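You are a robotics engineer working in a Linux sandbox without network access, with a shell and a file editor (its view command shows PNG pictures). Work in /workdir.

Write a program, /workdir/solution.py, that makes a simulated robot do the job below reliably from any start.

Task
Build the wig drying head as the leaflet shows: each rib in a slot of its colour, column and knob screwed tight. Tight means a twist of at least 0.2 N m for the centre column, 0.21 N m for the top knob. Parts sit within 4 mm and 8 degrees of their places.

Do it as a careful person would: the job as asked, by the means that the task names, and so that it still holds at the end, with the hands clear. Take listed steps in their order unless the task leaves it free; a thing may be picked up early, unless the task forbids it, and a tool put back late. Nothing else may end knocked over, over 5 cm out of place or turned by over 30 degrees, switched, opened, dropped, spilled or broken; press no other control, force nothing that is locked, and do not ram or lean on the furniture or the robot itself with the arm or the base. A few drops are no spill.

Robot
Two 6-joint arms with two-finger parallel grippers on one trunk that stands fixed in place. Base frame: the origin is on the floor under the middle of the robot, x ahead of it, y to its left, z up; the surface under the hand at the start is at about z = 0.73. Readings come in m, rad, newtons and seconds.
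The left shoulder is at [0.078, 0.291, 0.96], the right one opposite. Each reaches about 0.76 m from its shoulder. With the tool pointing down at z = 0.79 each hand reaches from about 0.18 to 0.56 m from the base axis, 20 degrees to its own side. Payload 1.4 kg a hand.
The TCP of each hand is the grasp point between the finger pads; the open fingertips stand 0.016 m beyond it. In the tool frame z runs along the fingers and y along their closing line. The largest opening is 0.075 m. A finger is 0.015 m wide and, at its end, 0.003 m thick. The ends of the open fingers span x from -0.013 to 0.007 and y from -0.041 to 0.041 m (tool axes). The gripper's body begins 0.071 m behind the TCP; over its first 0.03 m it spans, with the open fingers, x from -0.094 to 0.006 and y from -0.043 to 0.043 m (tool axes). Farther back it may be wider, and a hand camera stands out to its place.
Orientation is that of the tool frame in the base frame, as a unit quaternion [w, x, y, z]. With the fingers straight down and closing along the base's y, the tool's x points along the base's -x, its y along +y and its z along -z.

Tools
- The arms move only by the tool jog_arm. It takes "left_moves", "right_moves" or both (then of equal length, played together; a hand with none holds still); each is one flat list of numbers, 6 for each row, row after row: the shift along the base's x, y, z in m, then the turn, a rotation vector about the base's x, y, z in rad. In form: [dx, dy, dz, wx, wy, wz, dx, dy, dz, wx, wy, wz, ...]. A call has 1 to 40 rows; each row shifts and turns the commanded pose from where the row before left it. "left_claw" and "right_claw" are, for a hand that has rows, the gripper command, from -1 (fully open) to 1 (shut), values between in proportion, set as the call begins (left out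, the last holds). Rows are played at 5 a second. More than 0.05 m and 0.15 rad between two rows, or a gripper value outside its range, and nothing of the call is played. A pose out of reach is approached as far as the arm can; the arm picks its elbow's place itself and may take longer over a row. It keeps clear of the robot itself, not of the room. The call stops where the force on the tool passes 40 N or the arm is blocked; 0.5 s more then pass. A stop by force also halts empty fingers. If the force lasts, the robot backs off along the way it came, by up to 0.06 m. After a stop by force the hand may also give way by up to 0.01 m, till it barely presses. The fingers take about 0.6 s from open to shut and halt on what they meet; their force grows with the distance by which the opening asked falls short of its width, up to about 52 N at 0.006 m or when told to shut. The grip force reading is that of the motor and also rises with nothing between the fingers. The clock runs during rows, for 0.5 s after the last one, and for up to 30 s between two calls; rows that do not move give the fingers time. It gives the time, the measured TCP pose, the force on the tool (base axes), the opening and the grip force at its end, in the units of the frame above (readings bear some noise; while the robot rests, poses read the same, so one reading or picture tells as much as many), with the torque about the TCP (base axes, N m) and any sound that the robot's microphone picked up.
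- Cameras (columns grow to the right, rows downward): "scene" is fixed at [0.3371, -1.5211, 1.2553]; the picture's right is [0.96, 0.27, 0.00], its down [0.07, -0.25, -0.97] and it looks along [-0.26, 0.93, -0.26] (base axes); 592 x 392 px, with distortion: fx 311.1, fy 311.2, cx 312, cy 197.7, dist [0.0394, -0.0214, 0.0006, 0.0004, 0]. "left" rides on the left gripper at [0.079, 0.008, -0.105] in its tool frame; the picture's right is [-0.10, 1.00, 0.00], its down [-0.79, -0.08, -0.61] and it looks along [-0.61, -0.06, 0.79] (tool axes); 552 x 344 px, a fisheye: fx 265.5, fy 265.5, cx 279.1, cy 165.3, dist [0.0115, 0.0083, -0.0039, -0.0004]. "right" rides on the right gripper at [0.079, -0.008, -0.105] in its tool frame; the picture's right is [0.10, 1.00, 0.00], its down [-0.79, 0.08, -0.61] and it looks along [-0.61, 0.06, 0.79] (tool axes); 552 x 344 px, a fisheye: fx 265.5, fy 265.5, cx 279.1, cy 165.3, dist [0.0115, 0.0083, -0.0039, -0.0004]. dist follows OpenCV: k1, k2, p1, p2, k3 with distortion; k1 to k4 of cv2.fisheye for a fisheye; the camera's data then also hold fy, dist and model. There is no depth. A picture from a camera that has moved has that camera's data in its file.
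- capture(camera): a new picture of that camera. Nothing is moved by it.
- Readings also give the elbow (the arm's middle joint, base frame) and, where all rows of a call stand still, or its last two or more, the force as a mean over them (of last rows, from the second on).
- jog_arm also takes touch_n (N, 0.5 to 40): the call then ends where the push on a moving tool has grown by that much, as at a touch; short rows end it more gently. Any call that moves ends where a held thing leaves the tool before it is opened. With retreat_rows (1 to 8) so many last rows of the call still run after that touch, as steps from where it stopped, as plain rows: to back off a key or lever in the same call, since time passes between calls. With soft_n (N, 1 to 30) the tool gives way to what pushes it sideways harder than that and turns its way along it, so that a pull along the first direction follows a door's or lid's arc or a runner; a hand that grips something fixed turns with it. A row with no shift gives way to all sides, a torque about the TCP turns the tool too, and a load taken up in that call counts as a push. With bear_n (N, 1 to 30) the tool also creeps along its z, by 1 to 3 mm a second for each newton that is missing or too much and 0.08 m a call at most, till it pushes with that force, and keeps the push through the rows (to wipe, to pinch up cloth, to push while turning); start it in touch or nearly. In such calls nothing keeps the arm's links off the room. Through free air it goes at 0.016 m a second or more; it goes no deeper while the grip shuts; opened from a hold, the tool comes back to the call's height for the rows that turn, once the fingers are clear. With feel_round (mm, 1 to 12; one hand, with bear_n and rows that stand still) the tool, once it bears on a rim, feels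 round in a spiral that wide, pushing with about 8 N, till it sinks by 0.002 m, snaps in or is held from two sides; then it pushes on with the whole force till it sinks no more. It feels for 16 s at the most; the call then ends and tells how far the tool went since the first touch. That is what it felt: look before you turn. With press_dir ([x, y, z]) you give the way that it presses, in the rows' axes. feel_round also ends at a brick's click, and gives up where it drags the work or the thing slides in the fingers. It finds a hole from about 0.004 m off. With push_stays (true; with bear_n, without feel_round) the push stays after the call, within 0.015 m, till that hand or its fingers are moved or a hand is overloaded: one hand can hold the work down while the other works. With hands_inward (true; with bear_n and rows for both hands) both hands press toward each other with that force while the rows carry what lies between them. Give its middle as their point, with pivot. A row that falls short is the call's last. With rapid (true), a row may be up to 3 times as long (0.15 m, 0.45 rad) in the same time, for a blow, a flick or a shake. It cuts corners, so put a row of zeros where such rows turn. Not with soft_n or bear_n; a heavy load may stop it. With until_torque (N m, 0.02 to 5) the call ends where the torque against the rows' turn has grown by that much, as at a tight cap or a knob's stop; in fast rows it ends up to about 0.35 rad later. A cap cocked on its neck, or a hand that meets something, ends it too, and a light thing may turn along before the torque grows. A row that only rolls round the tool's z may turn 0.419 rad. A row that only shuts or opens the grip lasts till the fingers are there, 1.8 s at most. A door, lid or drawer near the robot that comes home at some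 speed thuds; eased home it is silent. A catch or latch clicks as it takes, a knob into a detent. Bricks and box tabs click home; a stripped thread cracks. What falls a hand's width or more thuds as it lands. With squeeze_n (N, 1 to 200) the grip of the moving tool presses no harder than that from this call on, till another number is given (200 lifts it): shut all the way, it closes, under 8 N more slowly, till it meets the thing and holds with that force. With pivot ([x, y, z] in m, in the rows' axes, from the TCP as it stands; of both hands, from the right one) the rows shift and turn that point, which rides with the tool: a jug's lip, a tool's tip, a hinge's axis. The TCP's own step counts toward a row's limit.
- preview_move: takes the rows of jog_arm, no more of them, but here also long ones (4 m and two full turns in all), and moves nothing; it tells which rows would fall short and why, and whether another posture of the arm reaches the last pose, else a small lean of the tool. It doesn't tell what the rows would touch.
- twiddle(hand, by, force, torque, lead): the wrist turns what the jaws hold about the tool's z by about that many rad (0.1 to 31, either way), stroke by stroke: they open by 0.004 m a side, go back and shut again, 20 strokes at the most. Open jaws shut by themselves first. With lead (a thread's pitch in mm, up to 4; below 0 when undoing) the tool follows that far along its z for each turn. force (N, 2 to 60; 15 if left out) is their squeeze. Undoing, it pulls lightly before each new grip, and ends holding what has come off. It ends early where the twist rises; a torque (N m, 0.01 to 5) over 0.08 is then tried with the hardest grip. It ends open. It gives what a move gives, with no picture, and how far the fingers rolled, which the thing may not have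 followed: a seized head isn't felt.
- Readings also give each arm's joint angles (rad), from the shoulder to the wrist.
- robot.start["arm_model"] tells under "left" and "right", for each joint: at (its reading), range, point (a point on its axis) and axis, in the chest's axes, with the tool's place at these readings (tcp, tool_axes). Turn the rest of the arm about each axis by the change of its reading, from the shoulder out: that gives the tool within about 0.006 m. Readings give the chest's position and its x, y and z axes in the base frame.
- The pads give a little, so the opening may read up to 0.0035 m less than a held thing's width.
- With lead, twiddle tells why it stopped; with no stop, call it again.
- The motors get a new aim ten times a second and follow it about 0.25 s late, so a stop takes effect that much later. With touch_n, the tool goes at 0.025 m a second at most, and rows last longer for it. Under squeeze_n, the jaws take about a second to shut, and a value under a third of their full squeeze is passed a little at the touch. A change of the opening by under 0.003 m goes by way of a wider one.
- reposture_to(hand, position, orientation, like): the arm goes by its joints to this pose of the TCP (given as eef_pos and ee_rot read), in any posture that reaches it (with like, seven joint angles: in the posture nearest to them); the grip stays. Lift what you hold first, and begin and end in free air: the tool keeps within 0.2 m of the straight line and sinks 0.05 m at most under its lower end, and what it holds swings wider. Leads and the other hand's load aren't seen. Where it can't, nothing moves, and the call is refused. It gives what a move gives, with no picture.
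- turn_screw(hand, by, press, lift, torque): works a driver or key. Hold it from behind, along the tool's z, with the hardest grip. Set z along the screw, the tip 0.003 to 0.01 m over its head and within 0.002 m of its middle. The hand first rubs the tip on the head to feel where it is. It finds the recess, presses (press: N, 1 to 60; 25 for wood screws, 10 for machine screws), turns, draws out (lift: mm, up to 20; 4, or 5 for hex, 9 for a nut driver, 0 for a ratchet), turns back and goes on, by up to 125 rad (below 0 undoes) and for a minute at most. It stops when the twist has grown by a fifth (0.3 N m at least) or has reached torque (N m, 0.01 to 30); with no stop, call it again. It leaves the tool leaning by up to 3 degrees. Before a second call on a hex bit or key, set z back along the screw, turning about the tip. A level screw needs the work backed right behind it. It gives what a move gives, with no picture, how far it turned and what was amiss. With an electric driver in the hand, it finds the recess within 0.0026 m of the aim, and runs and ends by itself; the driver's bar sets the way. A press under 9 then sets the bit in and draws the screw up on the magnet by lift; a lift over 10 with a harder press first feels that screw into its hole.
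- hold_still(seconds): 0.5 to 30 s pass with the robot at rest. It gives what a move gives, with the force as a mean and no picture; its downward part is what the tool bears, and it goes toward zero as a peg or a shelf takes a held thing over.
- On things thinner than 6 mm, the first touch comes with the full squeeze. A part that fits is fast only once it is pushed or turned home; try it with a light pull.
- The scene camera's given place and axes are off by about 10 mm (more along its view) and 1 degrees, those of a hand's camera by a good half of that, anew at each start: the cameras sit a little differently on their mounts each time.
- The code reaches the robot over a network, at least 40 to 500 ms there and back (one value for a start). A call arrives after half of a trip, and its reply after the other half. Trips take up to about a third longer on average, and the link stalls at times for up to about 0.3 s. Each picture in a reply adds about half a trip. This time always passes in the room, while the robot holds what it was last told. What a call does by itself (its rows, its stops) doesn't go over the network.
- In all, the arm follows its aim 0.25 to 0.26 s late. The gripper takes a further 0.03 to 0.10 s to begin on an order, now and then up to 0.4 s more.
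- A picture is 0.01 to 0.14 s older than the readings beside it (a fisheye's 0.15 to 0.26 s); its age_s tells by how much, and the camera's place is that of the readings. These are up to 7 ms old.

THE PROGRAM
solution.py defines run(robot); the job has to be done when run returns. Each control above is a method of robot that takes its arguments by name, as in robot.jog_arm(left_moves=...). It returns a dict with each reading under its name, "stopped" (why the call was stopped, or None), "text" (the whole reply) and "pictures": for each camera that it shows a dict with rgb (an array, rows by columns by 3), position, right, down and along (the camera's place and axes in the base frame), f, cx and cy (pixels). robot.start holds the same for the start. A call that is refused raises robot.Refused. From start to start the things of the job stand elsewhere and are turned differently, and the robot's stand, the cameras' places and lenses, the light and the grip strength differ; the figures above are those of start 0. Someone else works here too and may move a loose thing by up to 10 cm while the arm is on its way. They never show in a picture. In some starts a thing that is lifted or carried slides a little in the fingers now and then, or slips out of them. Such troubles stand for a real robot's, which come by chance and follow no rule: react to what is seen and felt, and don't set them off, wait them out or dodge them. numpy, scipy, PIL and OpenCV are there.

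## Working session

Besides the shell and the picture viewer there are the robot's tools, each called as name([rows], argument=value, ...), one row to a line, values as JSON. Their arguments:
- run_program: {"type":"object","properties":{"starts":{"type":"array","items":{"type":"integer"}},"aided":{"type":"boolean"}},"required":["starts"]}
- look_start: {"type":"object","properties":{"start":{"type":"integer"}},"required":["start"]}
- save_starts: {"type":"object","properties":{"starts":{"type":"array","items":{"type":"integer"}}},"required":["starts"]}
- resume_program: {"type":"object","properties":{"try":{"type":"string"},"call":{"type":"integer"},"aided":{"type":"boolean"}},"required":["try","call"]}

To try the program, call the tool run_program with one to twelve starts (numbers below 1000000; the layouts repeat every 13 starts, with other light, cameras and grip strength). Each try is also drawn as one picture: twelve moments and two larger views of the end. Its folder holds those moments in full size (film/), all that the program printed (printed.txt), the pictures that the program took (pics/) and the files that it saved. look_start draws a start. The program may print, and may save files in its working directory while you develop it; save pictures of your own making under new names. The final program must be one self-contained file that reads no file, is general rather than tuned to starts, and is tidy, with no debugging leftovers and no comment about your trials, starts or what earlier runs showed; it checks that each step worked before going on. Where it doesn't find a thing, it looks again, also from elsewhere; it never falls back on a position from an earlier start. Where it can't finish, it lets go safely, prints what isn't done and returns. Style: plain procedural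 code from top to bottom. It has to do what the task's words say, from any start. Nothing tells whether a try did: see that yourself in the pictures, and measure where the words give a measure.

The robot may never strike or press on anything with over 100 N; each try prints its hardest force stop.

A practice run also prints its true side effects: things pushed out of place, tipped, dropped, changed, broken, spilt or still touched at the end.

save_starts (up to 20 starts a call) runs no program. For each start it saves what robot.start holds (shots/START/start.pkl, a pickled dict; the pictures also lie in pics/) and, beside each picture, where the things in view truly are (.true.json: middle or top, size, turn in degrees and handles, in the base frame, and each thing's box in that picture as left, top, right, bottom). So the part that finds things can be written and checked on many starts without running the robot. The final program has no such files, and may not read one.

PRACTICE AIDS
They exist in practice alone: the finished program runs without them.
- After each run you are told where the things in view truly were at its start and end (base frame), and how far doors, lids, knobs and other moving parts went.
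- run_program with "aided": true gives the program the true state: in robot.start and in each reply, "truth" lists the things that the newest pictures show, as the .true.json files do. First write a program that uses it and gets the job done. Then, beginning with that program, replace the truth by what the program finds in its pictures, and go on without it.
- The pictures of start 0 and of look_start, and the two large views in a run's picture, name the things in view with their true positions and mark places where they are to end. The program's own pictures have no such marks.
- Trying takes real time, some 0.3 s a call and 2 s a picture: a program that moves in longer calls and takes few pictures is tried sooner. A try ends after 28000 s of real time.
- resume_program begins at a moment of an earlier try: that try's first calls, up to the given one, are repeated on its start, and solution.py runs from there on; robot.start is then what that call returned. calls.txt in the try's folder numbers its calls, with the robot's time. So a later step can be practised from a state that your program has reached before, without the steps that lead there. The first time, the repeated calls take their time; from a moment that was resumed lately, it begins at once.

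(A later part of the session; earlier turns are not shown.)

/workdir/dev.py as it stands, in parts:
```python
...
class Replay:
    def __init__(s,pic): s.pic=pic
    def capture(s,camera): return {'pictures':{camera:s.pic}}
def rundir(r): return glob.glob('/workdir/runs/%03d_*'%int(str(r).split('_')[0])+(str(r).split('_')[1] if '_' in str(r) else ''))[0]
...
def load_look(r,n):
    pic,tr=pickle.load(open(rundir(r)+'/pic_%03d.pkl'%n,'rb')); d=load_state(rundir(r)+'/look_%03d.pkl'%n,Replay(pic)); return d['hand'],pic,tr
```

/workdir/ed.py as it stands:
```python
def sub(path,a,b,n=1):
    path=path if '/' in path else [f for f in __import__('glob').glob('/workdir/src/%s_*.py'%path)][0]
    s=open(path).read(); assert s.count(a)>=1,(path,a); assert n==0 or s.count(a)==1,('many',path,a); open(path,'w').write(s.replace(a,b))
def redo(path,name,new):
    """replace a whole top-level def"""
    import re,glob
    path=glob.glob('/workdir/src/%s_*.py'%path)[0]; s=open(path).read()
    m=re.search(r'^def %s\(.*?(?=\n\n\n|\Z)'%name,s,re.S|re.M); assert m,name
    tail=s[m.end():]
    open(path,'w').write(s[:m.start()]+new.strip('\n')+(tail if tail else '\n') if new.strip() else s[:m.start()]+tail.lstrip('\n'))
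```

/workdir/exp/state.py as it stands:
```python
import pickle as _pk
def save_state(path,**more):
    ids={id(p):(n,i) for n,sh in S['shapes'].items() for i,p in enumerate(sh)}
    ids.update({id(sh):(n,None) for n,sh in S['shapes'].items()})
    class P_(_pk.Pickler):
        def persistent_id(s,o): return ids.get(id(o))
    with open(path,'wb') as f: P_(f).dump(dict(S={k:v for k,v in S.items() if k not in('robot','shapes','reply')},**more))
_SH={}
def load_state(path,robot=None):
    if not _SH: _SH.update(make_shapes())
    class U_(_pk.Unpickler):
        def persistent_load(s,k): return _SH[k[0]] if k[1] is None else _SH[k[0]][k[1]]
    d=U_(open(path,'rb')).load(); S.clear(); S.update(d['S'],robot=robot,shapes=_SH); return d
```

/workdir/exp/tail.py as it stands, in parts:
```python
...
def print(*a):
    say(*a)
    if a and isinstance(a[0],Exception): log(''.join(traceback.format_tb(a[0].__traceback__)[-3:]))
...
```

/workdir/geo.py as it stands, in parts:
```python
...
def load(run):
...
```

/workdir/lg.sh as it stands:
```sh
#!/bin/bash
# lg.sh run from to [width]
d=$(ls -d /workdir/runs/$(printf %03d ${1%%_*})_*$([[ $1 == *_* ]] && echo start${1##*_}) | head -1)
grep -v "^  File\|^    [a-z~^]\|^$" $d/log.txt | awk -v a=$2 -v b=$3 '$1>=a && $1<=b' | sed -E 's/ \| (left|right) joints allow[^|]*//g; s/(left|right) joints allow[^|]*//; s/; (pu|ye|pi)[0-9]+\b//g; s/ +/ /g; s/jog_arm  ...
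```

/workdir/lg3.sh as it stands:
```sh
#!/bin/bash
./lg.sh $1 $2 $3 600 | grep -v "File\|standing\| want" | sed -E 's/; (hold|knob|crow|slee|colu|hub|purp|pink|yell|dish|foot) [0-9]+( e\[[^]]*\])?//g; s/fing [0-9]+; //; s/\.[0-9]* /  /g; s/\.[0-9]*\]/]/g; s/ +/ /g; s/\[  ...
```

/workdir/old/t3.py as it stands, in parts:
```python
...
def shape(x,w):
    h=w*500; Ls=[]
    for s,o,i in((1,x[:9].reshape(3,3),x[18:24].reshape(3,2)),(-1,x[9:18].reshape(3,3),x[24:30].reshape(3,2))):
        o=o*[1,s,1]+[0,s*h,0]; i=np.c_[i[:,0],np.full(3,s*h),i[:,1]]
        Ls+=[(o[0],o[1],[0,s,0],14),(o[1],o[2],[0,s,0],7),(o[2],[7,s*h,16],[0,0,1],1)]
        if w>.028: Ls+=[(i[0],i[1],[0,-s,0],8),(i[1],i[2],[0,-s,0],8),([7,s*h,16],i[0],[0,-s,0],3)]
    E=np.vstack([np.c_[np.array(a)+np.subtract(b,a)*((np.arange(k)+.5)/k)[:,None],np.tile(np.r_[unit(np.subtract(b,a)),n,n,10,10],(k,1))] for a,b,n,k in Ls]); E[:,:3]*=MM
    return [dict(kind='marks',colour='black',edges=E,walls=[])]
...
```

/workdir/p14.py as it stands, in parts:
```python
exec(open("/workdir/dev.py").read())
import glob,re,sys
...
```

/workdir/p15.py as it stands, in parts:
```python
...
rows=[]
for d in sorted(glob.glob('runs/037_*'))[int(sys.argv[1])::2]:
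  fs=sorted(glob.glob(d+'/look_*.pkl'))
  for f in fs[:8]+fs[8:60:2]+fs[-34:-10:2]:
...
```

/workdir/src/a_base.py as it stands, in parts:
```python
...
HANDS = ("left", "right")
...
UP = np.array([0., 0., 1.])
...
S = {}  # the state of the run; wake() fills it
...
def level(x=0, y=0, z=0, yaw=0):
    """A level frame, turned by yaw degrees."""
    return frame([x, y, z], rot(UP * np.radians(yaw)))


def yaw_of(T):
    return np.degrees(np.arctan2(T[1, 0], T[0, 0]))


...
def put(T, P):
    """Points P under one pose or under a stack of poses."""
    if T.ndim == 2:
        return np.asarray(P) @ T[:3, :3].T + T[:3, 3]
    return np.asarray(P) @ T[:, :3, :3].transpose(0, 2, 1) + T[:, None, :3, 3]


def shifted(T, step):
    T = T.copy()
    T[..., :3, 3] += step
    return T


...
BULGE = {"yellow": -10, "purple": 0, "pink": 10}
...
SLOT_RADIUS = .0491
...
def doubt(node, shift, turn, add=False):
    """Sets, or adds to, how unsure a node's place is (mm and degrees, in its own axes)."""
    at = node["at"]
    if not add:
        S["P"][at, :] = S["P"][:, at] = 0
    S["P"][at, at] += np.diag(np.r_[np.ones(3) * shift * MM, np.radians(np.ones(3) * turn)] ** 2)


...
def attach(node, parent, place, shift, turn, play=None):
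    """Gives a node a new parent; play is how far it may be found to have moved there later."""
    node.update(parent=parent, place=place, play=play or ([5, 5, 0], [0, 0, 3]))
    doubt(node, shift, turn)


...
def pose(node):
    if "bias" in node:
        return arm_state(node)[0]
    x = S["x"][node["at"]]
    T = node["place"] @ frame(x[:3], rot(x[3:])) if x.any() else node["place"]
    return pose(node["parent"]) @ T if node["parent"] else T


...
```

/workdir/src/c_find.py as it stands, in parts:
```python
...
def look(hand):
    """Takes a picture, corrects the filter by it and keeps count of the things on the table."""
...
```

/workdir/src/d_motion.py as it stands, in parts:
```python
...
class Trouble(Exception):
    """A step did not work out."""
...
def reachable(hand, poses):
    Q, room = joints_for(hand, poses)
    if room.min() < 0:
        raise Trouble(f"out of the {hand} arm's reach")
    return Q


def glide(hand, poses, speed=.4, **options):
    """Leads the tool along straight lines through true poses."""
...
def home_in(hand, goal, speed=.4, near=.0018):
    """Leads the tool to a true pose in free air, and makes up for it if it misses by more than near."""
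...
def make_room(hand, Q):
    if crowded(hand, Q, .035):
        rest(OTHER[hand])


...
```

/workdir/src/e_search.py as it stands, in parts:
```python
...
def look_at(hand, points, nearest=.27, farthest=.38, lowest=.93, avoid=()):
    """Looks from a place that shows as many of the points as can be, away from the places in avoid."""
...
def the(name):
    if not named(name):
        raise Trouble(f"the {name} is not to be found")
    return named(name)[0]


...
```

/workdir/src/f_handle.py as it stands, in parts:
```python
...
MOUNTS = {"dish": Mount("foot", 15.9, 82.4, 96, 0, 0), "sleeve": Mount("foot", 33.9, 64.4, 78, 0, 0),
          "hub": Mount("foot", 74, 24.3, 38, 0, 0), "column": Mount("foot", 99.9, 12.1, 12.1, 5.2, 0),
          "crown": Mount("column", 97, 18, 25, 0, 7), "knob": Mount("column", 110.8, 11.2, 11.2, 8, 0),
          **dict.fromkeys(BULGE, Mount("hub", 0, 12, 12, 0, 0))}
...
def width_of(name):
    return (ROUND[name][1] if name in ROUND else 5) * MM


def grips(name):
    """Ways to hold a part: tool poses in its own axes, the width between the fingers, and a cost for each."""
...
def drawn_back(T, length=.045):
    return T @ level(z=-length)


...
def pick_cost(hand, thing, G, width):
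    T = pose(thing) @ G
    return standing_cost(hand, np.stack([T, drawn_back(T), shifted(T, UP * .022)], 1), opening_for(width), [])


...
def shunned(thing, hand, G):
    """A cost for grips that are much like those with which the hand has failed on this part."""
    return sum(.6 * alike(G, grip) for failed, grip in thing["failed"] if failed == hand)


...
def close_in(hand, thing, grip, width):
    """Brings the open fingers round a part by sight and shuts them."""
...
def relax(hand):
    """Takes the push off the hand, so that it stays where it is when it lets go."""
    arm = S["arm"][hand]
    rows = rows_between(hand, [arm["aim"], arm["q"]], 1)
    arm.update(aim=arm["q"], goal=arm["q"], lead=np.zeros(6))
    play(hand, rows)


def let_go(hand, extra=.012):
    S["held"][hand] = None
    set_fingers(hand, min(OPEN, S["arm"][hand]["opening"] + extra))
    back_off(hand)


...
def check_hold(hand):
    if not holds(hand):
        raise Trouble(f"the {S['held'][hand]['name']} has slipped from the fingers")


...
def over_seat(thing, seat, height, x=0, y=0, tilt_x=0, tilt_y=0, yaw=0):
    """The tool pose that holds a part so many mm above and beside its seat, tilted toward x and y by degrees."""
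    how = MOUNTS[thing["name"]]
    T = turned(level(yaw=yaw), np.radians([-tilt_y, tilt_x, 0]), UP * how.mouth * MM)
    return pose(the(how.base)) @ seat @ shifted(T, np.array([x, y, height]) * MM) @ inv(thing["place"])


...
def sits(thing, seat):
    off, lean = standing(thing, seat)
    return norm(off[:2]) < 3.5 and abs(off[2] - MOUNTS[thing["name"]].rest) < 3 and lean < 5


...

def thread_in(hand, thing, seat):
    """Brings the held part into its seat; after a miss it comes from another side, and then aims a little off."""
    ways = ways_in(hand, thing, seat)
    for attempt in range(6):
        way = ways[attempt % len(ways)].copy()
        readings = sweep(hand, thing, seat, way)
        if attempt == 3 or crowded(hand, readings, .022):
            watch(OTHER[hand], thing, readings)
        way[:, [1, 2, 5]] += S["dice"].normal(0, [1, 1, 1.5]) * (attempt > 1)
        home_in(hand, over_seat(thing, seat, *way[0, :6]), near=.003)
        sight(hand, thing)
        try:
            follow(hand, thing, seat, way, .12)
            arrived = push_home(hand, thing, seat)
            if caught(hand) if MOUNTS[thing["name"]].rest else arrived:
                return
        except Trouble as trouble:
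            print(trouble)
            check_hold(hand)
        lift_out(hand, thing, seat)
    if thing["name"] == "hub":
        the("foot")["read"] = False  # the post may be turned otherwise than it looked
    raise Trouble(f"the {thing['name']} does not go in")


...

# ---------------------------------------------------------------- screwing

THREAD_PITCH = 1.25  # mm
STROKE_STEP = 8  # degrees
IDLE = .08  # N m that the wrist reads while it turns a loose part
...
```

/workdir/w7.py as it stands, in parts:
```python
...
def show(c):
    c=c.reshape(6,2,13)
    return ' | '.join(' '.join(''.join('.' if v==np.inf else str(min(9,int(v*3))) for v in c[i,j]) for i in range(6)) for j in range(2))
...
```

View /workdir/v/a.png

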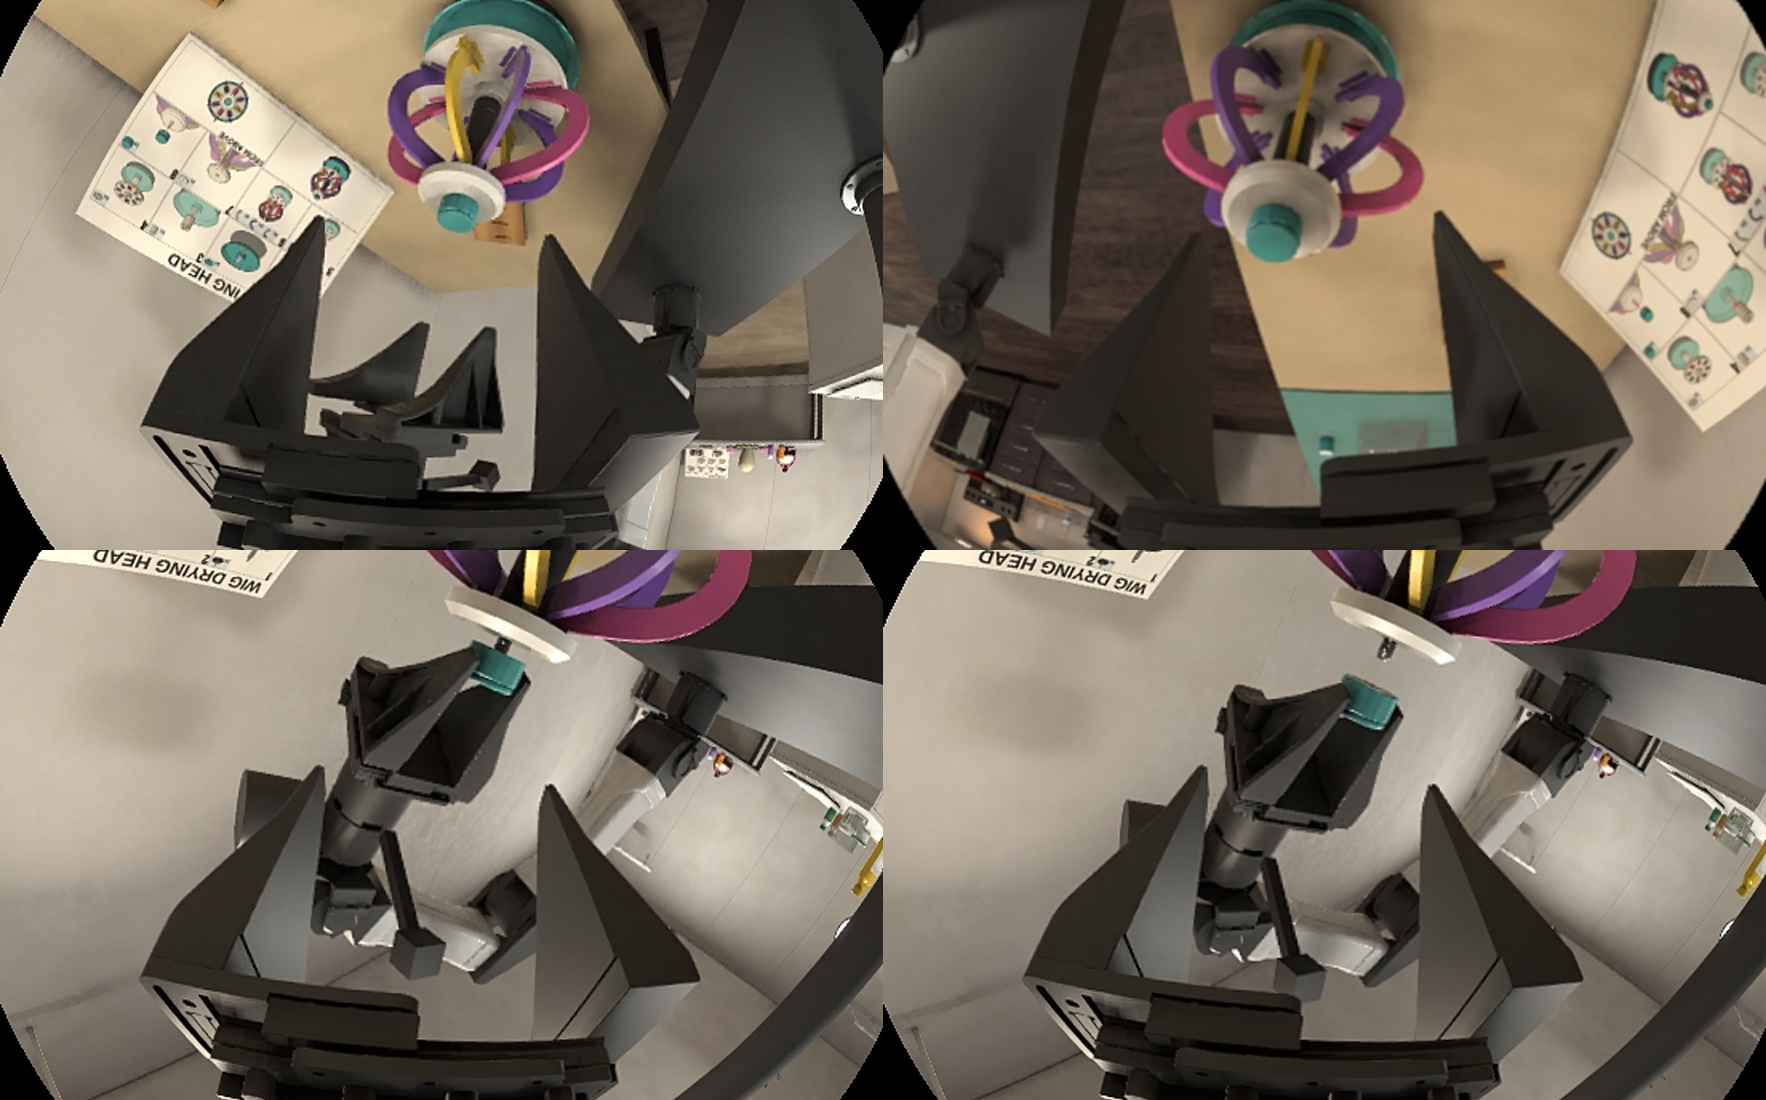

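```bash
cd /workdir && cat > q1.py <<'E'
"""q1.py runs: tangential offset (mm, ccw +) and tilt of seated ribs relative to the hub, whenever one passes 1.5 mm"""
import sys,glob,pickle,numpy as np
for run in sys.argv[1:]:
  for d in sorted(glob.glob('/workdir/runs/%03d_*'%int(run))):
    hub=None; state={}; ev=[]; foot=None
    done=[(int(l.split()[0]),l.split()[4]) for l in open(d+'/log.txt') if l.split()[2:3]==['done']]
    for f in sorted(glob.glob(d+'/pic_*.pkl')):
        T=pickle.load(open(f,'rb'))[1]; n=int(f[-7:-4])
        hub=next((u for u in T if 'hub' in u['name']),hub); foot=next((u for u in T if 'foot' in u['name']),foot)
        if not hub or abs(hub['centre'][2]-.817)>.002: continue
        for u in T:
            if u['name'].endswith(' rib') and abs(u['centre'][2]-.868)<.0015:
                v=(np.array(u['centre'])-hub['centre'])[:2]*1e3
                if np.hypot(*v)>70: continue
                k=round((np.degrees(np.arctan2(v[1],v[0]))-hub['yaw'])/45)%8; a=np.radians(hub['yaw']+45*k)
                t=v@[-np.sin(a),np.cos(a)]
                if u['tilt']!=state.get(k,(0,0))[1]: ev.append('%d@%d(%s):%.0f/%d'%(k,n,next((s for m,s in done if m>=n),'end'),t,u['tilt']))
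                state[k]=(t,u['tilt'])
    if state: print(d[-12:],'hub-foot %d'%((hub['yaw']-foot['yaw']+90)%180-90),' '.join('%.1f'%state[k][0] for k in sorted(state)),'|',' '.join(ev))
E
python3 q1.py 35 37 | cut -c1-260
```

```text
035_start123 hub-foot -4 0.2 -0.5 0.5 -0.5 -0.8 -1.0 0.8 0.3 | 6@239(rib):-0/2 6@243(rib):1/0 3@281(rib):0/1 3@285(rib):0/0 5@357(rib):-0/2 5@361(rib):-1/0 7@384(rib):-1/1 7@388(rib):-1/0 0@409(rib):-1/1 0@413(rib):-1/0 2@434(rib):0/1 2@438(rib):-0/0
035_start124 hub-foot -4 -0.3 -0.1 0.7 0.8 1.0 -0.1 -0.2 -0.1 | 5@299(rib):1/1 5@303(rib):0/0 4@339(rib):0/1 4@343(rib):0/0 7@410(rib):-0/2 7@415(rib):-1/1 7@433(rib):-1/0
035_start125 hub-foot -4 -0.1 -0.0 0.7 0.4 0.2 0.4 -0.2 0.4 | 5@296(rib):-0/1 5@299(rib):0/0 3@366(rib):-0/1 3@370(rib):-0/0 1@445(rib):-1/1 1@449(rib):-0/0 0@472(rib):-2/1 0@476(rib):-1/0
035_start126 hub-foot -3 0.2 0.4 -0.2 -0.5 -1.1 -0.9 -0.9 4.4 | 4@328(rib):0/1 4@332(rib):-1/0 7@402(rib):5/5 1@450(rib):-1/1 1@454(rib):-0/0 0@481(rib):3/3 0@504(crown):0/0
035_start130 hub-foot -3 1.3 1.4 0.8 0.1 -0.0 -0.5 0.3 0.8 | 5@375(rib):-1/1 5@379(rib):-0/0
035_start131 hub-foot -4 0.4 0.8 0.8 0.8 0.4 -0.5 0.8 0.3 | 4@330(rib):-0/1 4@334(rib):-1/0 7@400(rib):-1/1 7@404(rib):-1/0 1@428(rib):0/1 1@432(rib):-0/0
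037_start120 hub-foot -4 -0.3 -0.1 -0.2 -0.1 -0.9 -0.1 -0.2 0.4 | 5@290(rib):-0/1 5@294(rib):-0/0
037_start121 hub-foot -4 0.0 0.8 0.7 -0.1 0.7 -0.1 -0.2 -0.1 | 5@304(rib):0/1 5@308(rib):-0/0 3@406(rib):1/1 3@409(rib):-0/0 7@434(rib):-1/1 7@438(rib):-0/0 0@496(rib):-1/1 0@500(rib):-2/2 0@503(rib):0/1 0@524(rib):-0/0
037_start122 hub-foot -2 -1.0 -0.5 -1.2 -0.9 -0.6 -0.5 0.1 0.4 | 5@473(rib):0/1 5@477(rib):0/0 4@557(rib):-0/1 4@561(rib):-0/0 1@660(rib):-1/1 1@664(rib):-1/0
037_start127 hub-foot -3 -0.1 0.8 -0.2 -0.1 0.5 -0.1 -0.2 -0.5 | 5@261(rib):1/1 5@265(rib):-1/0 4@298(rib):1/1 4@302(rib):-0/0 3@337(rib):2/1 3@341(rib):6/5 1@393(rib):-0/1 1@397(rib):-0/0 0@421(rib):1/2 0@425(rib):0/0 3@544(knob):0/0
037_start128 hub-foot -2 0.3 -0.5 0.1 0.4 0.3 0.4 0.1 0.4 | 5@280(rib):-0/1 5@283(rib):1/0
037_start129 hub-foot -4 0.2 0.3 0.5 0.3 -0.1 0.3 0.5 0.3 | 3@357(rib):-5/4 3@393(rib):-5/5 4@397(rib):-6/5 1@423(rib):-0/1 1@427(rib):-0/0 4@580(knob):-0/0 3@580(knob):-1/0
037_start132 hub-foot -2 1.0 0.4 -0.5 -0.5 -1.2 -1.4 -5.3 -0.1 | 6@291(rib):1/1 6@295(rib):-3/3 6@333(rib):-5/5 5@333(rib):-0/1 5@337(rib):-0/0 3@414(rib):1/1 3@418(rib):0/0 1@535(rib):0/1 1@539(rib):0/0
037_start133 hub-foot -3 1.1 1.3 0.7 0.4 0.2 -0.0 0.1 0.4 | 4@328(rib):-0/2 4@332(rib):0/0 2@422(rib):1/1 2@426(rib):1/0 1@453(rib):-2/2 1@478(rib):0/0
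037_start134 hub-foot -3 -0.3 -0.1 0.1 0.8 -0.3 -0.1 -0.2 -0.1 | 5@294(rib):-1/1 5@298(rib):-1/0 4@333(rib):0/1 4@337(rib):-0/0 3@370(rib):-1/1 3@374(rib):-1/0 1@423(rib):1/1 1@427(rib):0/0
037_start135 hub-foot -3 0.3 0.4 0.7 0.8 0.3 0.4 0.1 0.4 | 6@285(rib):0/1 6@289(rib):-3/3 6@322(rib):-1/0 1@411(rib):-0/2 1@415(rib):-0/0
037_start136 hub-foot -3 -0.3 -0.1 -0.2 -0.1 0.0 -0.1 -0.5 -0.1 | 3@249(rib):-0/1 3@253(rib):3/3 3@291(rib):-0/0 4@333(rib):-0/1 4@337(rib):0/0 1@499(rib):3/3 1@528(crown):-1/0
037_start137 hub-foot -2 0.2 0.4 -0.6 -0.5 -1.1 -0.9 -0.9 -0.0 | 0@443(rib):1/1 0@447(rib):0/0 2@476(rib):2/1 2@479(rib):0/0
```

```bash
cd /workdir && cat > q2.py <<'E'
import sys,glob,pickle,numpy as np
for run in sys.argv[1:]:
  for d in sorted(glob.glob('/workdir/runs/%03d_*'%int(run))):
    ev=[]; last=None
    done=[(int(l.split()[0]),' '.join(l.split('clock')[0].split()[4:])) for l in open(d+'/log.txt') if l.split()[2:3]==['done']]
    for f in sorted(glob.glob(d+'/pic_*.pkl')):
        T=pickle.load(open(f,'rb'))[1]; n=int(f[-7:-4])
        hub=next((u for u in T if 'hub' in u['name']),None); foot=next((u for u in T if 'foot' in u['name']),None)
        if not hub or not foot or abs(hub['centre'][2]-.817)>.002: continue
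        y=(int((hub['yaw']-foot['yaw']+90)%180-90),int(foot['yaw']))
        if y!=last: ev.append('%s:%d(%d)'%(next((s for m,s in done if m>=n),'end').replace('screw ','S')[:5],*y))
        last=y
    if ev: print(d[-12:],' '.join(ev))
E
python3 q2.py 35 37 | cut -c1-200; ./lg.sh 37_134 196 216 110 | grep -v look
```

```text
035_start123 hub:0(-72) Scolu:-3(-72) rib:-2(-72) rib:-3(-71) Sknob:-4(-71)
035_start124 hub:0(-68) colum:1(-68) Scolu:-2(-68) rib:-3(-68) Sknob:-4(-68)
035_start125 hub:0(-67) Scolu:-2(-67) Sknob:-4(-67)
035_start126 hub:-1(-68) colum:0(-68) Scolu:-2(-68) Sknob:-3(-68)
035_start130 hub:0(-23) Scolu:-1(-23) Sknob:-3(-23)
035_start131 hub:0(-70) Scolu:-1(-70) Sknob:-4(-70)
037_start120 hub:0(-68) Scolu:-3(-68) Sknob:-4(-68)
037_start121 hub:0(-68) colum:0(-67) Scolu:-1(-68) rib:-2(-67) knob:-1(-68) Sknob:-4(-68)
037_start122 hub:0(-68) Scolu:-1(-68) Sknob:-2(-68)
037_start127 hub:1(-70) colum:0(-70) Scolu:-2(-70) rib:-1(-70) rib:-2(-70) rib:-1(-70) rib:-2(-70) Sknob:-3(-70)
037_start128 hub:1(-68) Scolu:0(-68) rib:-1(-68) rib:0(-68) Sknob:-2(-68)
037_start129 hub:1(-70) colum:0(-70) Scolu:-2(-71) Sknob:-4(-71)
037_start132 hub:-1(-70) colum:0(-70) Scolu:-2(-70) rib:-1(-70) Sknob:-2(-70)
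037_start133 hub:0(-68) Scolu:-2(-68) Sknob:-3(-68)
037_start134 hub:-1(-68) Scolu:-2(-69) rib:-3(-68) Sknob:-3(-69)
037_start135 hub:1(-68) colum:0(-68) Scolu:-1(-68) rib:-1(-67) rib:-2(-67) rib:-1(-67) Sknob:-3(-67)
037_start136 hub:-1(-72) colum:0(-72) colum:-1(-69) Scolu:-2(-70) rib:-2(-69) Sknob:-3(-69)
037_start137 hub:0(-69) Scolu:-2(-69) rib:-1(-69) Sknob:-2(-69)
 196 398 l 19 [322. 41.8 915. ] F [-1.6 2.3 0. ] op 24.2 Tz -0.17 g 21 stopped in row 16 (left hand): the torq
 196 398 standing [-0.1 -0.2 0.9] lean 0.2
 197 399 l 1 [321.3 41.3 915.3] F [-2.1 1.1 -0.7] op 46.4 Tz -0.04 g 0 
 198 400 l 4 [322.1 38.2 916.1] F [ 4.4 -4.5 0.2] op 46.4 
 199 401 l 1 [324.3 40.7 916.5] F [ 1.7 -3.1 0.6] op 46.4 
 200 402 l 1 [323.5 39.9 916.5] F [ 0.1 -1.6 0.6] op 23.9 
 201 403 l 1 [323.5 39.6 916.4] F [ 1.7 -2.9 0.8] op 23.9 Tz 0.18 g 54 
 202 404 l 1 [323.5 39.7 916.5] F [ 4.1 -4.1 0.4] op 23.9 Tz 0.24 g 55 
 203 405 l 1 [322.8 39.4 916.5] F [-0.8 -1.3 0.6] op 23.9 Tz 0.24 g 55 
 204 406 l 1 [323. 40.1 916.3] F [-4.5 1. -0.8] op 23.9 Tz 0.27 g 55 
 205 407 l 1 [322.7 39.9 916.4] F [-2.7 -0.2 0.1] op 23.9 Tz 0.25 g 55 
 206 408 l 1 [322.8 40.1 916.3] F [-1.9 -0.9 -0.2] op 23.9 Tz 0.33 g 56 
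 207 408 l 1 [322.3 40.1 916.2] F [-3. 0.8 0.2] op 23.9 Tz 0.31 g 55 
 208 409 l 1 [322.5 40.1 916.2] F [-2.5 0. 0.5] op 23.9 Tz 0.32 g 55 
 209 410 l 1 [322.4 40.3 916.1] F [-2.5 1.4 -0.1] op 23.9 Tz 0.36 g 55 
 210 411 l 1 [322.4 40.2 916.2] F [-2.4 -0.6 0.6] op 23.9 Tz 0.36 g 55 
 211 412 l 1 [322.1 40. 916.1] F [-3.3 0. 0.1] op 23.9 Tz 0.37 g 55 
 212 413 l 1 [322.2 40. 916.1] F [-2.6 -0.2 -0.1] op 23.9 Tz 0.40 g 55 
 213 414 l 1 [322.1 40.1 916.1] F [-3.5 0.9 0.3] op 23.9 Tz 0.39 g 54 
 213 414 twist 0.315
 214 414 l 1 [322.5 42.4 916.4] F [-1.6 2.5 -1.3] op 46.9 Tz 0.04 g 0 
 214 414 the column is tight: 0.32 N m
 215 416 l 3 [323.5 43.7 952. ] F [ 0.5 0.3 -1.8] op 46.9 
 216 416 done 5 screw column clock 416 cpu 109 real 865
 216 416 > install pink
 216 416 > pick right pink
```

```bash
cd /workdir && ls start0 start0/pics; python3 - <<'E'
import cv2,numpy as np
ims=[cv2.imread('/workdir/start0/pics/000_%s.png'%k) for k in ('scene','left')]
print([i.shape for i in ims])
h=max(i.shape[0] for i in ims)
cv2.imwrite('/workdir/v/a.png',cv2.resize(np.hstack([np.pad(i,((0,h-i.shape[0]),(0,0),(0,0))) for i in ims]),None,fx=1.4,fy=1.4))
E
```

```text
start0:
pics

start0/pics:
000_left.json
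000_left.png
000_right.json
000_right.png
000_scene.json
000_scene.png
[(392, 592, 3), (344, 552, 3)]
```

View /workdir/v/a.png

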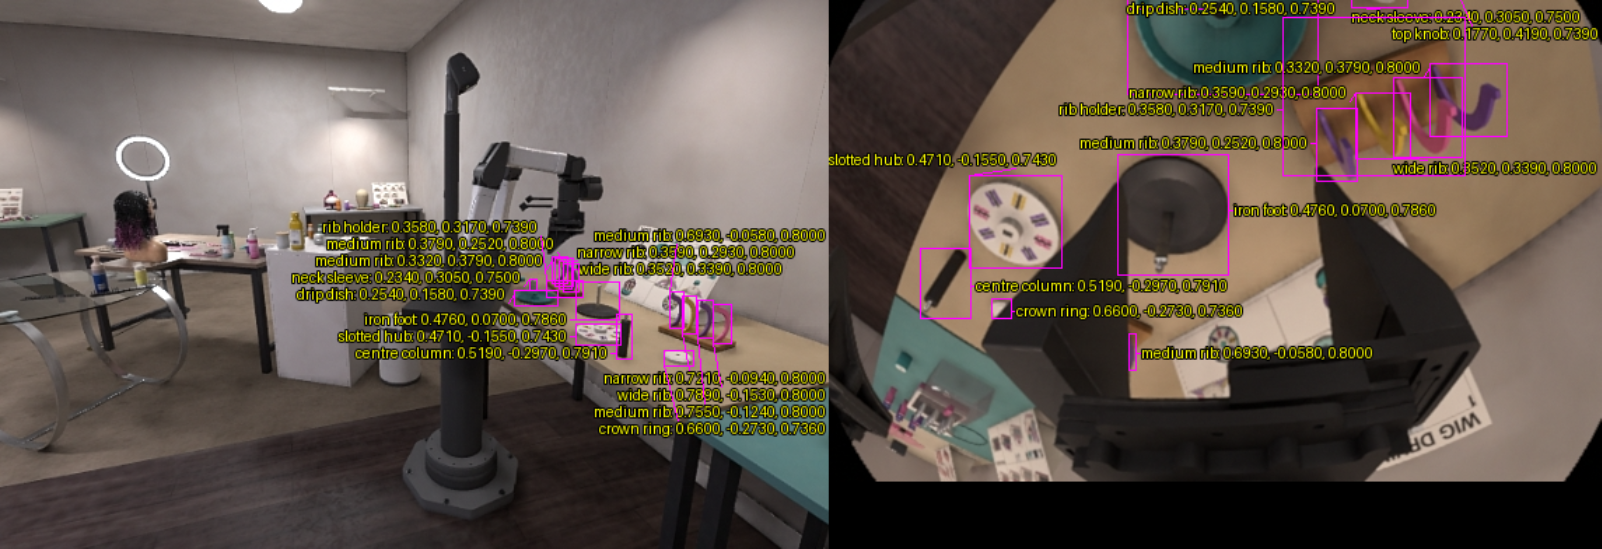

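```bash
cd /workdir && cat > q3.py <<'E'
import sys,glob,pickle,numpy as np
for run in sys.argv[1:]:
  for d in sorted(glob.glob('/workdir/runs/%03d_*'%int(run)))[:8]:
    ev=[]; last=None
    done=[(int(l.split()[0]),' '.join(l.split('clock')[0].split()[4:])) for l in open(d+'/log.txt') if l.split()[2:3]==['done']]
    for f in sorted(glob.glob(d+'/pic_*.pkl')):
        T=pickle.load(open(f,'rb'))[1]; n=int(f[-7:-4])
        g=lambda s:next((u for u in T if s in u['name']),None)
        col,foot,knob=g('column'),g('foot'),g('knob')
        if not col or not foot or abs(col['centre'][2]-.891)>.0005: continue
        y=(int(col['yaw']-foot['yaw']),int(knob['yaw']-col['yaw']) if knob and abs(knob['centre'][2]-.95)<.0005 else '')
        if y!=last: ev.append('%s:%d %s,'%(next((s for m,s in done if m>=n),'end').replace('screw ','S')[:5],*y))
        last=y
    if ev: print(d[-12:],' '.join(ev))
E
python3 q3.py 37 | cut -c1-200; grep -n "SEATED\|seated" src/*.py | wc -l
```

```text
037_start120 Scolu:25 , Sknob:22 -124,
037_start121 Scolu:71 , rib:70 , knob:71 , Sknob:64 164,
037_start122 Scolu:80 , Sknob:76 41,
037_start127 Scolu:72 , rib:73 , Sknob:69 42,
037_start128 Scolu:103 , rib:104 , Sknob:99 116,
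037_start129 Scolu:82 , rib:83 , Sknob:79 32,
037_start132 Scolu:116 , rib:117 , Sknob:114 68,
037_start133 Scolu:27 , Sknob:25 119,
12
```

```bash
cd /workdir && for p in "37_132 289 296" "37_127 335 342" "37_129 351 358" "35_126 396 403" "37_136 247 254" "37_135 283 290"; do set -- $p; echo == $1; ./lg.sh $1 $2 $3 400 | grep -v "want\|check_seat\|done\|push_home" | sed -E 's/; (foot|dish|hold|knob|crow|colu|hub|slee) [0-9]+( e\[[^]]*\])?//g; s/fing [0-9]+//; s/ e\[[^]]*\]//g' | cut -c1-90 | tail -11; done
```

```text
== 37_132
 290 534 l 28 [237.5 0.3 878. ] F [-0.1 2.4 2.8] op 4.0 
 290 534 standing [ 0.5 -0.1 -1.7] lean 0.4
 291 534 look r ; pink 95
 291 534 standing [ 0.4 -0. 0.1] lean 0.4
 292 536 l 1 [238.5 -0.3 879.3] F [-1.3 1. 0.9] op 4.0 
 293 537 l 1 [238.3 -0.4 879.2] F [ 0. -1.4 -0.7] op 16.1 
 294 538 l 3 [226. -2.5 913.3] F [ 1.3 0. -1.5] op 16.1 
 295 538 look r ; pink 99
 295 538 standing [ 0.4 -0.4 0.1] lean 2.7
 295 538 > install purple
 295 538 > pick right purple
== 37_127
 336 655 l 2 [350.9 105.6 855.3] F [1.9 1. 6.7] op 4.2 
 336 655 standing [-0.7 -0.6 -1.1] lean 0.3
 337 655 look r ; purp 86; yell 37; purp 98
 337 655 standing [-0.2 -0.6 0. ] lean 0.4
 338 657 l 1 [350.7 106. 856.4] F [ 0.1 -1.6 1.1] op 4.2 
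 339 658 l 1 [350.2 106.3 856.4] F [-2.2 1.2 -0.2] op 16.5 
 340 660 l 3 [360.9 126.2 884.5] F [-1.3 -0.2 -2.1] op 16.5 
 341 660 look r ; purp 97; yell 39; purp 98
 341 660 standing [-0.1 0.3 -1. ] lean 2.5
 341 660 > install pink
 341 660 > pick right pink
== 37_129
 352 654 l 1 [355.9 100.5 851.6] F [2.9 0.3 4.2] op 4.6 
 352 654 standing [-1.2 -0.9 -0.4] lean 0.4
 353 654 look r ; pink 96; purp 96; purp 70
 353 654 standing [-1. -0.5 0.4] lean 0.6
 354 656 l 1 [355.5 100.6 852.9] F [-3.7 1.7 0.9] op 4.6 
 355 657 l 1 [356.5 100.9 852.8] F [-2.2 -1.1 0.6] op 16.3 
 356 658 l 3 [367.8 121.6 878.8] F [ 2.7 -2.2 -1.8] op 16.3 
 357 658 look r ; pink 97; purp 97; purp 73
 357 658 standing [ 0.2 -0.3 0.5] lean 2.6
 357 658 > install yellow
 357 658 > pick right yellow
== 35_126
 396 755 l 1 [285.5 -26.9 879.6] F [-0.7 1.1 -0.6] op 4.4 
 397 756 l 1 [285.8 -26.8 879.6] F [ 0.1 0.1 -0.8] op 15.9 
 398 757 l 3 [286.3 -26.3 914.7] F [-0.7 0.4 -2.3] op 15.9 
 399 757 look r ; purp 89; purp 86; yell 70; purp 97; pink 92
 399 757 standing [ 0.1 -0.1 -0.3] lean 0.2
 399 757 > install pink
 399 757 > pick left pink
 401 768 l 26 [383.7 361.3 855.1] F [ 3.6 -0.1 0.2] op 21.1 
 402 768 look l 
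 403 770 l 3 [383.5 361.8 828.3] F [0.4 1.1 1.1] op 21.1 
== 37_136
 248 445 l 2 [340. 84.3 870.2] F [-2.6 2.1 2.7] op 4.2 
 248 445 standing [ 0.7 2.1 -1.3] lean 0.3
 249 445 look r ; purp 97
 249 445 standing [ 0.7 0.5 -0.4] lean 0.3
 250 446 l 1 [339.5 84.4 871.1] F [-2. 0.6 0. ] op 4.2 
 251 448 l 1 [339.3 84.5 871.1] F [-0.9 0.5 -0.8] op 16.4 
 252 449 l 3 [346. 95.2 907.5] F [-1.6 -1.1 -2.2] op 16.4 
 253 449 look r ; purp 95
 253 449 standing [ 0.5 -0. -0.2] lean 2.1
 253 449 > install pink
 253 449 > pick right pink
== 37_135
 284 522 l 2 [250.6 10.5 880.7] F [0.2 0.1 6.8] op 4.5 
 284 522 standing [ 1. 0.5 -0.8] lean 0.2
 285 522 look r ; pink 96; purp 94
 285 522 standing [ 0.4 -0.2 0.2] lean 0.4
 286 524 l 1 [251.9 11.2 881.4] F [-0.6 2.1 -0.9] op 4.5 
 287 525 l 1 [251.5 11.1 881.4] F [0. 0.8 0.9] op 16.7 
 288 526 l 3 [229.8 2.5 910. ] F [ 0.9 2.8 -2. ] op 16.7 
 289 526 look r ; pink 98; purp 92
 289 526 standing [-0.1 -0.5 0. ] lean 2.4
 289 526 > install yellow
 289 526 > pick right yellow
```

```bash
cd /workdir && cat > q4.py <<'E'
exec(open("/workdir/dev.py").read())
import glob,sys
class Rb:
    def capture(s,camera): return {'pictures':{camera:s.pic}}
R=Rb()
for d in sorted(glob.glob('runs/037_*')+glob.glob('runs/035_start12[3-6]'))[int(sys.argv[1])::2]:
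  L=[l.split() for l in open(d+'/log.txt')]
  fs=sorted(glob.glob(d+'/look_*.pkl')); n0=[int(l[0]) for l in L if l[2:4]==['done','13']][0]
  for f in [d+'/look_%03d.pkl'%n0]+fs[-2:]:
    st=load_state(f,R); R.pic,T=pickle.load(open(f.replace('look_','pic_'),'rb'))
    ribs=sorted([t for t in S['things'] if t['name'] in BULGE],key=lambda t:round(yaw_of(t['place'])/45)%8)
    for t in ribs:
        t['place']=level(yaw=round(yaw_of(t['place'])/45)*45)@level(SLOT_RADIUS); doubt(t,.4,[3,.5,.5])
    v=look(st['hand']); out=[]
    for t in ribs:
        m=put(pose(t),[0,0,.064]); u=min((u for u in T if u['name'].endswith(' rib')),key=lambda u:norm(m-u['centre']))
        sd=np.degrees(S['P'][t['at'],t['at']][3,3]**.5)
        out.append('%4.1f%s%s'%(np.degrees(t['place'][2,1]),'?' if sd>.7 else ' ','[%d]'%u['tilt'] if u['tilt'] and norm(m-u['centre'])<.02 else '   '))
    print(d[-3:],f[-7:-4],' '.join(out))
E
(python3 q4.py 0 > v/r0.txt & python3 q4.py 1 > v/r1.txt; wait); cat v/r0.txt v/r1.txt
```

```text
Traceback (most recent call last):
  File "/workdir/q4.py", line 14, in <module>
    v=look(st['hand']); out=[]
  File "/workdir/src/c_find.py", line 186, in look
    S["table_votes"] = S["table_votes"] + clear * (sample(likeness(view, "table"), project(view, CHART)) - .3)
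                       ~^^^^^^^^^^^^^^^
KeyError: 'table_votes'
Traceback (most recent call last):
  File "/workdir/q4.py", line 14, in <module>
    v=look(st['hand']); out=[]
  File "/workdir/src/c_find.py", line 186, in look
    S["table_votes"] = S["table_votes"] + clear * (sample(likeness(view, "table"), project(view, CHART)) - .3)
                       ~^^^^^^^^^^^^^^^
KeyError: 'table_votes'
```

```bash
cd /workdir && sed -i "s/    ribs=sorted/    S['table_votes']=0; ribs=sorted/" q4.py && (python3 q4.py 0 > v/r0.txt & python3 q4.py 1 > v/r1.txt; wait); cat v/r0.txt v/r1.txt
```

```text
123 466  0.0?     0.2      0.5?     0.2     -0.1     -0.1      0.1?    -0.1    
123 584  0.3      0.3      0.1     -0.5?     0.0?     0.4?    -0.2      0.0    
123 587  0.4?    -0.5?    -0.0     -0.3     -0.4      0.3?    -0.7?     0.0?   
125 476 -0.2?     0.2?     0.9?    -0.2     -1.0?     0.2?     0.3     -0.1    
125 597  0.0?     0.5?    -0.5     -0.2      0.3      0.3      0.6      0.2    
125 600 -0.2      0.1?     0.3?     0.0?     0.4?    -0.4?     0.5      0.2    
120 477 -0.7?     0.2?    -0.1     -0.2     -0.6?     0.4?     0.2     -0.1    
120 613  0.0?     0.1?     0.1     -0.0      0.4      0.0     -0.3     -0.2?   
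120 616 -0.2      0.3?    -0.3?     0.6?     0.3?     0.8?     0.1?     0.0    
122 723  0.1     -0.4      0.2?    -1.0?     0.0?     0.0      0.2?     0.7?   
122 853  0.0?    -0.3?    -0.1     -0.1      0.2      0.1     -0.0     -0.6?   
122 856 -0.3      0.1?    -0.2?    -1.7?     0.3?    -0.8?     0.3     -0.2    
128 477  0.0     -0.7     -0.2?     0.1      0.0?     0.8?     0.2?    -0.0    
128 602  0.0?     0.1?    -0.2     -0.1     -0.1     -0.1     -0.3     -0.6?   
128 605 -0.1      0.4?    -0.3?     0.0?    -0.2?     0.1?     0.1     -0.2    
132 539 -0.2      0.1?    -0.6?     0.0?    -0.4      0.4?     4.7?[5]  0.1    
132 664  0.0?     0.0?    -0.1      0.0      0.2      0.2      4.5 [5] -0.1    
132 667 -0.2      0.0?     0.6?    -0.9?     0.5      1.7?     4.6?[5] -0.0    
134 481  0.0     -0.3?    -0.4?    -0.3      0.0?     0.2?    -0.5?     0.2    
134 659  0.0?    -0.1?    -0.3     -0.2      0.3      0.3      0.1     -0.6?   
134 662 -0.3     -0.0?     0.0?     0.7?     0.0?     1.4?     0.3?     0.1    
136 499 -0.3      0.1?     0.6      0.2     -0.0 [3] -2.2?    -0.6?     0.0?   
136 625  0.2      0.3      0.0     -0.0?     0.0?     0.1?    -0.3     -0.2    
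136 628  0.0?     0.3?     0.1     -0.0     -0.1     -0.3     -0.1?    -0.1?   
124 516  0.0     -0.3     -0.5?    -0.4      0.0?    -0.2      0.1?     0.5    
124 640  0.0?    -0.2?    -0.2     -0.1      0.1      0.1     -0.0     -0.1?   
124 643 -0.1     -0.7     -0.1?     0.0?     0.1?    -0.5?     0.2      0.0    
126 481 -2.9?[3]  0.3?    -0.2?    -0.0?    -0.1?    -0.1?     0.1     -4.6 [5]
126 631 -1.2?     0.0?    -0.4      0.0      0.2      0.3      0.1     -4.4 [5]
126 634 -0.3      0.2     -0.0      0.0?    -0.4?    -0.2?     0.2     -4.6 [5]
121 528  0.0     -0.3      0.5?     0.2      0.0?     0.4     -0.1?     0.3    
121 713  0.0?     0.1?    -0.3     -0.1     -0.1      0.3      0.3     -0.0?   
121 716 -0.1     -0.5?    -0.2?    -0.5?    -0.8?     0.8?     0.7?     0.1    
127 492 -0.2      0.1?     1.0?    -4.2 [5] -0.7?     0.0      0.7?     0.1    
127 613  0.0?    -0.4     -0.2     -0.0      0.1      0.1      0.3      0.1    
127 616 -0.3     -0.4?     0.2?     0.0?     0.2?    -0.6?     0.3     -0.1    
129 519  0.0?[5]  0.4      0.0?     0.3     -0.1      0.2      0.5?     4.7 [5]
129 647  0.3      0.4      0.2      0.1     -0.6?     0.0?     0.0      0.1    
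129 650 -0.2?     0.6?     0.4     -0.1     -0.3     -0.6?    -0.2?     0.0?   
133 482  0.5?    -0.2?     0.0?    -0.5     -1.1?     0.0?     0.0     -0.1    
133 606  0.0?     0.0?    -0.0      0.1      0.2     -0.1     -0.2     -0.1    
133 609 -0.4      0.1?    -0.5?     0.0?     0.3?     0.2?     0.1     -0.1    
135 467  0.1     -0.6      0.5?     0.1      0.0?    -0.1     -0.9?     0.0    
135 586  0.0?     0.0?    -0.2     -0.1      0.3     -0.1      0.1      0.1    
135 589 -0.0     -0.2     -0.2     -1.0?     0.0?    -0.3?    -0.1      0.1    
137 506 -0.1      0.1?     0.3?    -0.0      0.0?     0.0      0.0?     0.7    
137 625  0.1?     0.0?    -0.3     -0.0      0.3      0.3      0.1     -0.0    
137 628 -0.1     -0.0     -0.5      0.0?     0.2?    -0.1?     0.0     -0.1    
```

```bash
cd /workdir && python3 - <<'E'
from ed import *
sub('f','''    return norm(off[:2]) < 3.5 and abs(off[2] - MOUNTS[thing["name"]].rest) < 3 and lean < 5
''','''    most = 7 if thing["name"] in BULGE else 5  # a rib has play in its slot
    return norm(off[:2]) < 3.5 and abs(off[2] - MOUNTS[thing["name"]].rest) < 3 and lean < most
''')
sub('f','''    thread_in(hand, thing, seat)
    relax(hand)
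''','''    thread_in(hand, thing, seat)
    if name == "hub":  # it has play on the post, and will be drawn clockwise as the column and knob are tightened
        seat = seat @ level(yaw=3)
        with suppress(Trouble):
            glide(hand, [over_seat(thing, seat, 0)], .15, push=-UP)
    relax(hand)
''')
sub('f','''

# ---------------------------------------------------------------- screwing
''','''

# ---------------------------------------------------------------- looking the head over

def look_over():
    """Looks down on the head from four sides. Gives the ribs that lean in their slots and the parts that don't show."""
    parts, views = [t for t in S["things"] if t["seated"]], []
    ribs = [t for t in parts if t["name"] in BULGE]
    points = np.vstack([put(pose(t), t["shape"][0]["edges"][::20, :3]) for t in parts])
    for rib in ribs:
        doubt(rib, 0, [3, 0, 0], add=True)
    for hand in HANDS * 2:
        with suppress(Trouble):
            views.append(look_at(hand, points, .28, .38, avoid=[view["eye"][:3, 3] for view in views]))
    edges = [edge for view in views for edge in view["edges"] if edge["weight"].sum() > 25]
    return ([rib for rib in ribs if abs(rib["place"][2, 1]) > np.radians(2.2)],
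            [t for t in parts if max((edge["support"] for edge in edges if edge["node"] is t), default=1) < .3])


def set_upright(rib):
    """Takes hold of a rib that leans in its slot, sets it upright and lets go again."""
    hub, seat = the("hub"), level(yaw=45 * round(yaw_of(rib["place"]) / 45)) @ level(SLOT_RADIUS)
    G, width, _ = grips(rib["name"])
    costs = {hand: pick_cost(hand, rib, G, width) + shunned(rib, hand, G) for hand in HANDS}
    hand = min(HANDS, key=lambda h: costs[h].min())
    if costs[hand].min() == np.inf:
        raise Trouble(f"no room to set the {rib['name']} upright")
    grip = G[np.argmin(costs[hand])]
    rib["failed"].append((hand, grip))  # should it lean again, it is gripped otherwise
    take_hold(hand, rib, grip)
    try:
        home_in(hand, over_seat(rib, seat, .5), .15)
        look(hand)
        glide(hand, [over_seat(rib, seat, 0)], .15, push=-UP)
        relax(hand)
    finally:
        attach(rib, hub, seat, .4, 1, play=(.3, 1))
        let_go(hand)


def straighten_ribs():
    for _ in range(3):
        leaning, _ = look_over()
        if not leaning:
            return
        for rib in leaning:
            set_upright(rib)


# ---------------------------------------------------------------- screwing
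''')
redo('f','pick','''def take_hold(hand, thing, grip):
    make_room(hand, reachable(hand, [pose(thing) @ grip, drawn_back(pose(thing) @ grip)]))
    close_in(hand, thing, grip, width_of(thing["name"]))
    relax(hand)


def pick(hand, thing, grip):
    take_hold(hand, thing, grip)
    glide(hand, [shifted(pose(S["tool"][hand]), UP * .024)], .25)
    check_hold(hand)
''')
E
cat exp/state.py; sed -n 1,40p dev.py
```

```text
import pickle as _pk
def save_state(path,**more):
    ids={id(p):(n,i) for n,sh in S['shapes'].items() for i,p in enumerate(sh)}
    ids.update({id(sh):(n,None) for n,sh in S['shapes'].items()})
    class P_(_pk.Pickler):
        def persistent_id(s,o): return ids.get(id(o))
    with open(path,'wb') as f: P_(f).dump(dict(S={k:v for k,v in S.items() if k not in('robot','shapes','reply')},**more))
_SH={}
def load_state(path,robot=None):
    if not _SH: _SH.update(make_shapes())
    class U_(_pk.Unpickler):
        def persistent_load(s,k): return _SH[k[0]] if k[1] is None else _SH[k[0]][k[1]]
    d=U_(open(path,'rb')).load(); S.clear(); S.update(d['S'],robot=robot,shapes=_SH); return d
"""offline helpers: exec the sources into this namespace"""
import glob, pickle, json, time, sys, os
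os.environ.setdefault('OMP_NUM_THREADS','1'); os.environ.setdefault('OPENBLAS_NUM_THREADS','1')
for _f in sorted(glob.glob('/workdir/src/[a-y]_*.py')):
    exec(compile(open(_f).read(), _f, 'exec'))
np.set_printoptions(precision=2, suppress=True, linewidth=170)
NAMES={'iron foot':'foot','drip dish':'dish','neck sleeve':'sleeve','slotted hub':'hub','centre column':'column','crown ring':'crown','top knob':'knob','narrow rib':'yellow','medium rib':'purple','wide rib':'pink','rib holder':'holder'}
def truth_pose(t):
    n=NAMES[t['name']]; T=level(*t['centre'][:2],t['foot_top_z'][0],t['yaw']+(90 if n=='holder' else 0))
    if n in BULGE: T=T@level((-BULGE[n]/2-1.45)*MM)
    return n,T
def truth_of(start):
    best=[]
    for f in glob.glob(f'/workdir/shots/{start}/pics/*.true.json'):
        for t in json.load(open(f))['things']:
            if not any(b['name']==t['name'] and b['centre']==t['centre'] for b in best): best.append(t)
    return [truth_pose(t) for t in best]
class Stub:
    class Refused(Exception): pass
    def __init__(s,start): s.start=start
def draw(rgb,view,edges=None,scale=2,text='',flip=True):
    im=cv2.resize(np.ascontiguousarray(rgb[:,:,::-1]),None,fx=scale,fy=scale,interpolation=cv2.INTER_CUBIC)
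    im=(255*(im/255.)**.75).astype(np.uint8)
    if edges is None:
        solids=obstacles_to_sight()
        edges=[outline(view,t,t['shape'],solids) for t in S['things']]+[outline(view,S['tool'][view['hand']],gripper_shape(S['arm'][view['hand']]['opening'])[0],solids[:1])]
    labels=[]
    for e in edges:
        if not len(e['P']): continue
        uv=project(view,put(pose(e['node']),e['P']))
        ok=(np.abs(e['miss'])<1)&(e['good']>.3) if 'miss' in e else np.ones(len(uv),bool)
        for p,o in zip((uv+.5)*scale-.5,ok):
            cv2.circle(im,(int(p[0]*16),int(p[1]*16)),12,(0,255,0) if o else (0,0,255),-1,cv2.LINE_AA,4)
        s=e['node'].get('support')
        if s is not None: labels.append((uv.mean(0)*scale,'%s %.2f'%(e['node'].get('name','')[:4],s)))
    if flip: im=np.ascontiguousarray(im[::-1,::-1])
    for p,l in labels:
        if flip: p=np.array(im.shape[1::-1])-p
        cv2.putText(im,l,(int(p[0])-20,int(p[1])),0,.4,(255,255,0),1,cv2.LINE_AA)
    cv2.putText(im,text,(5,16),0,.55,(0,255,255),1,cv2.LINE_AA)
```

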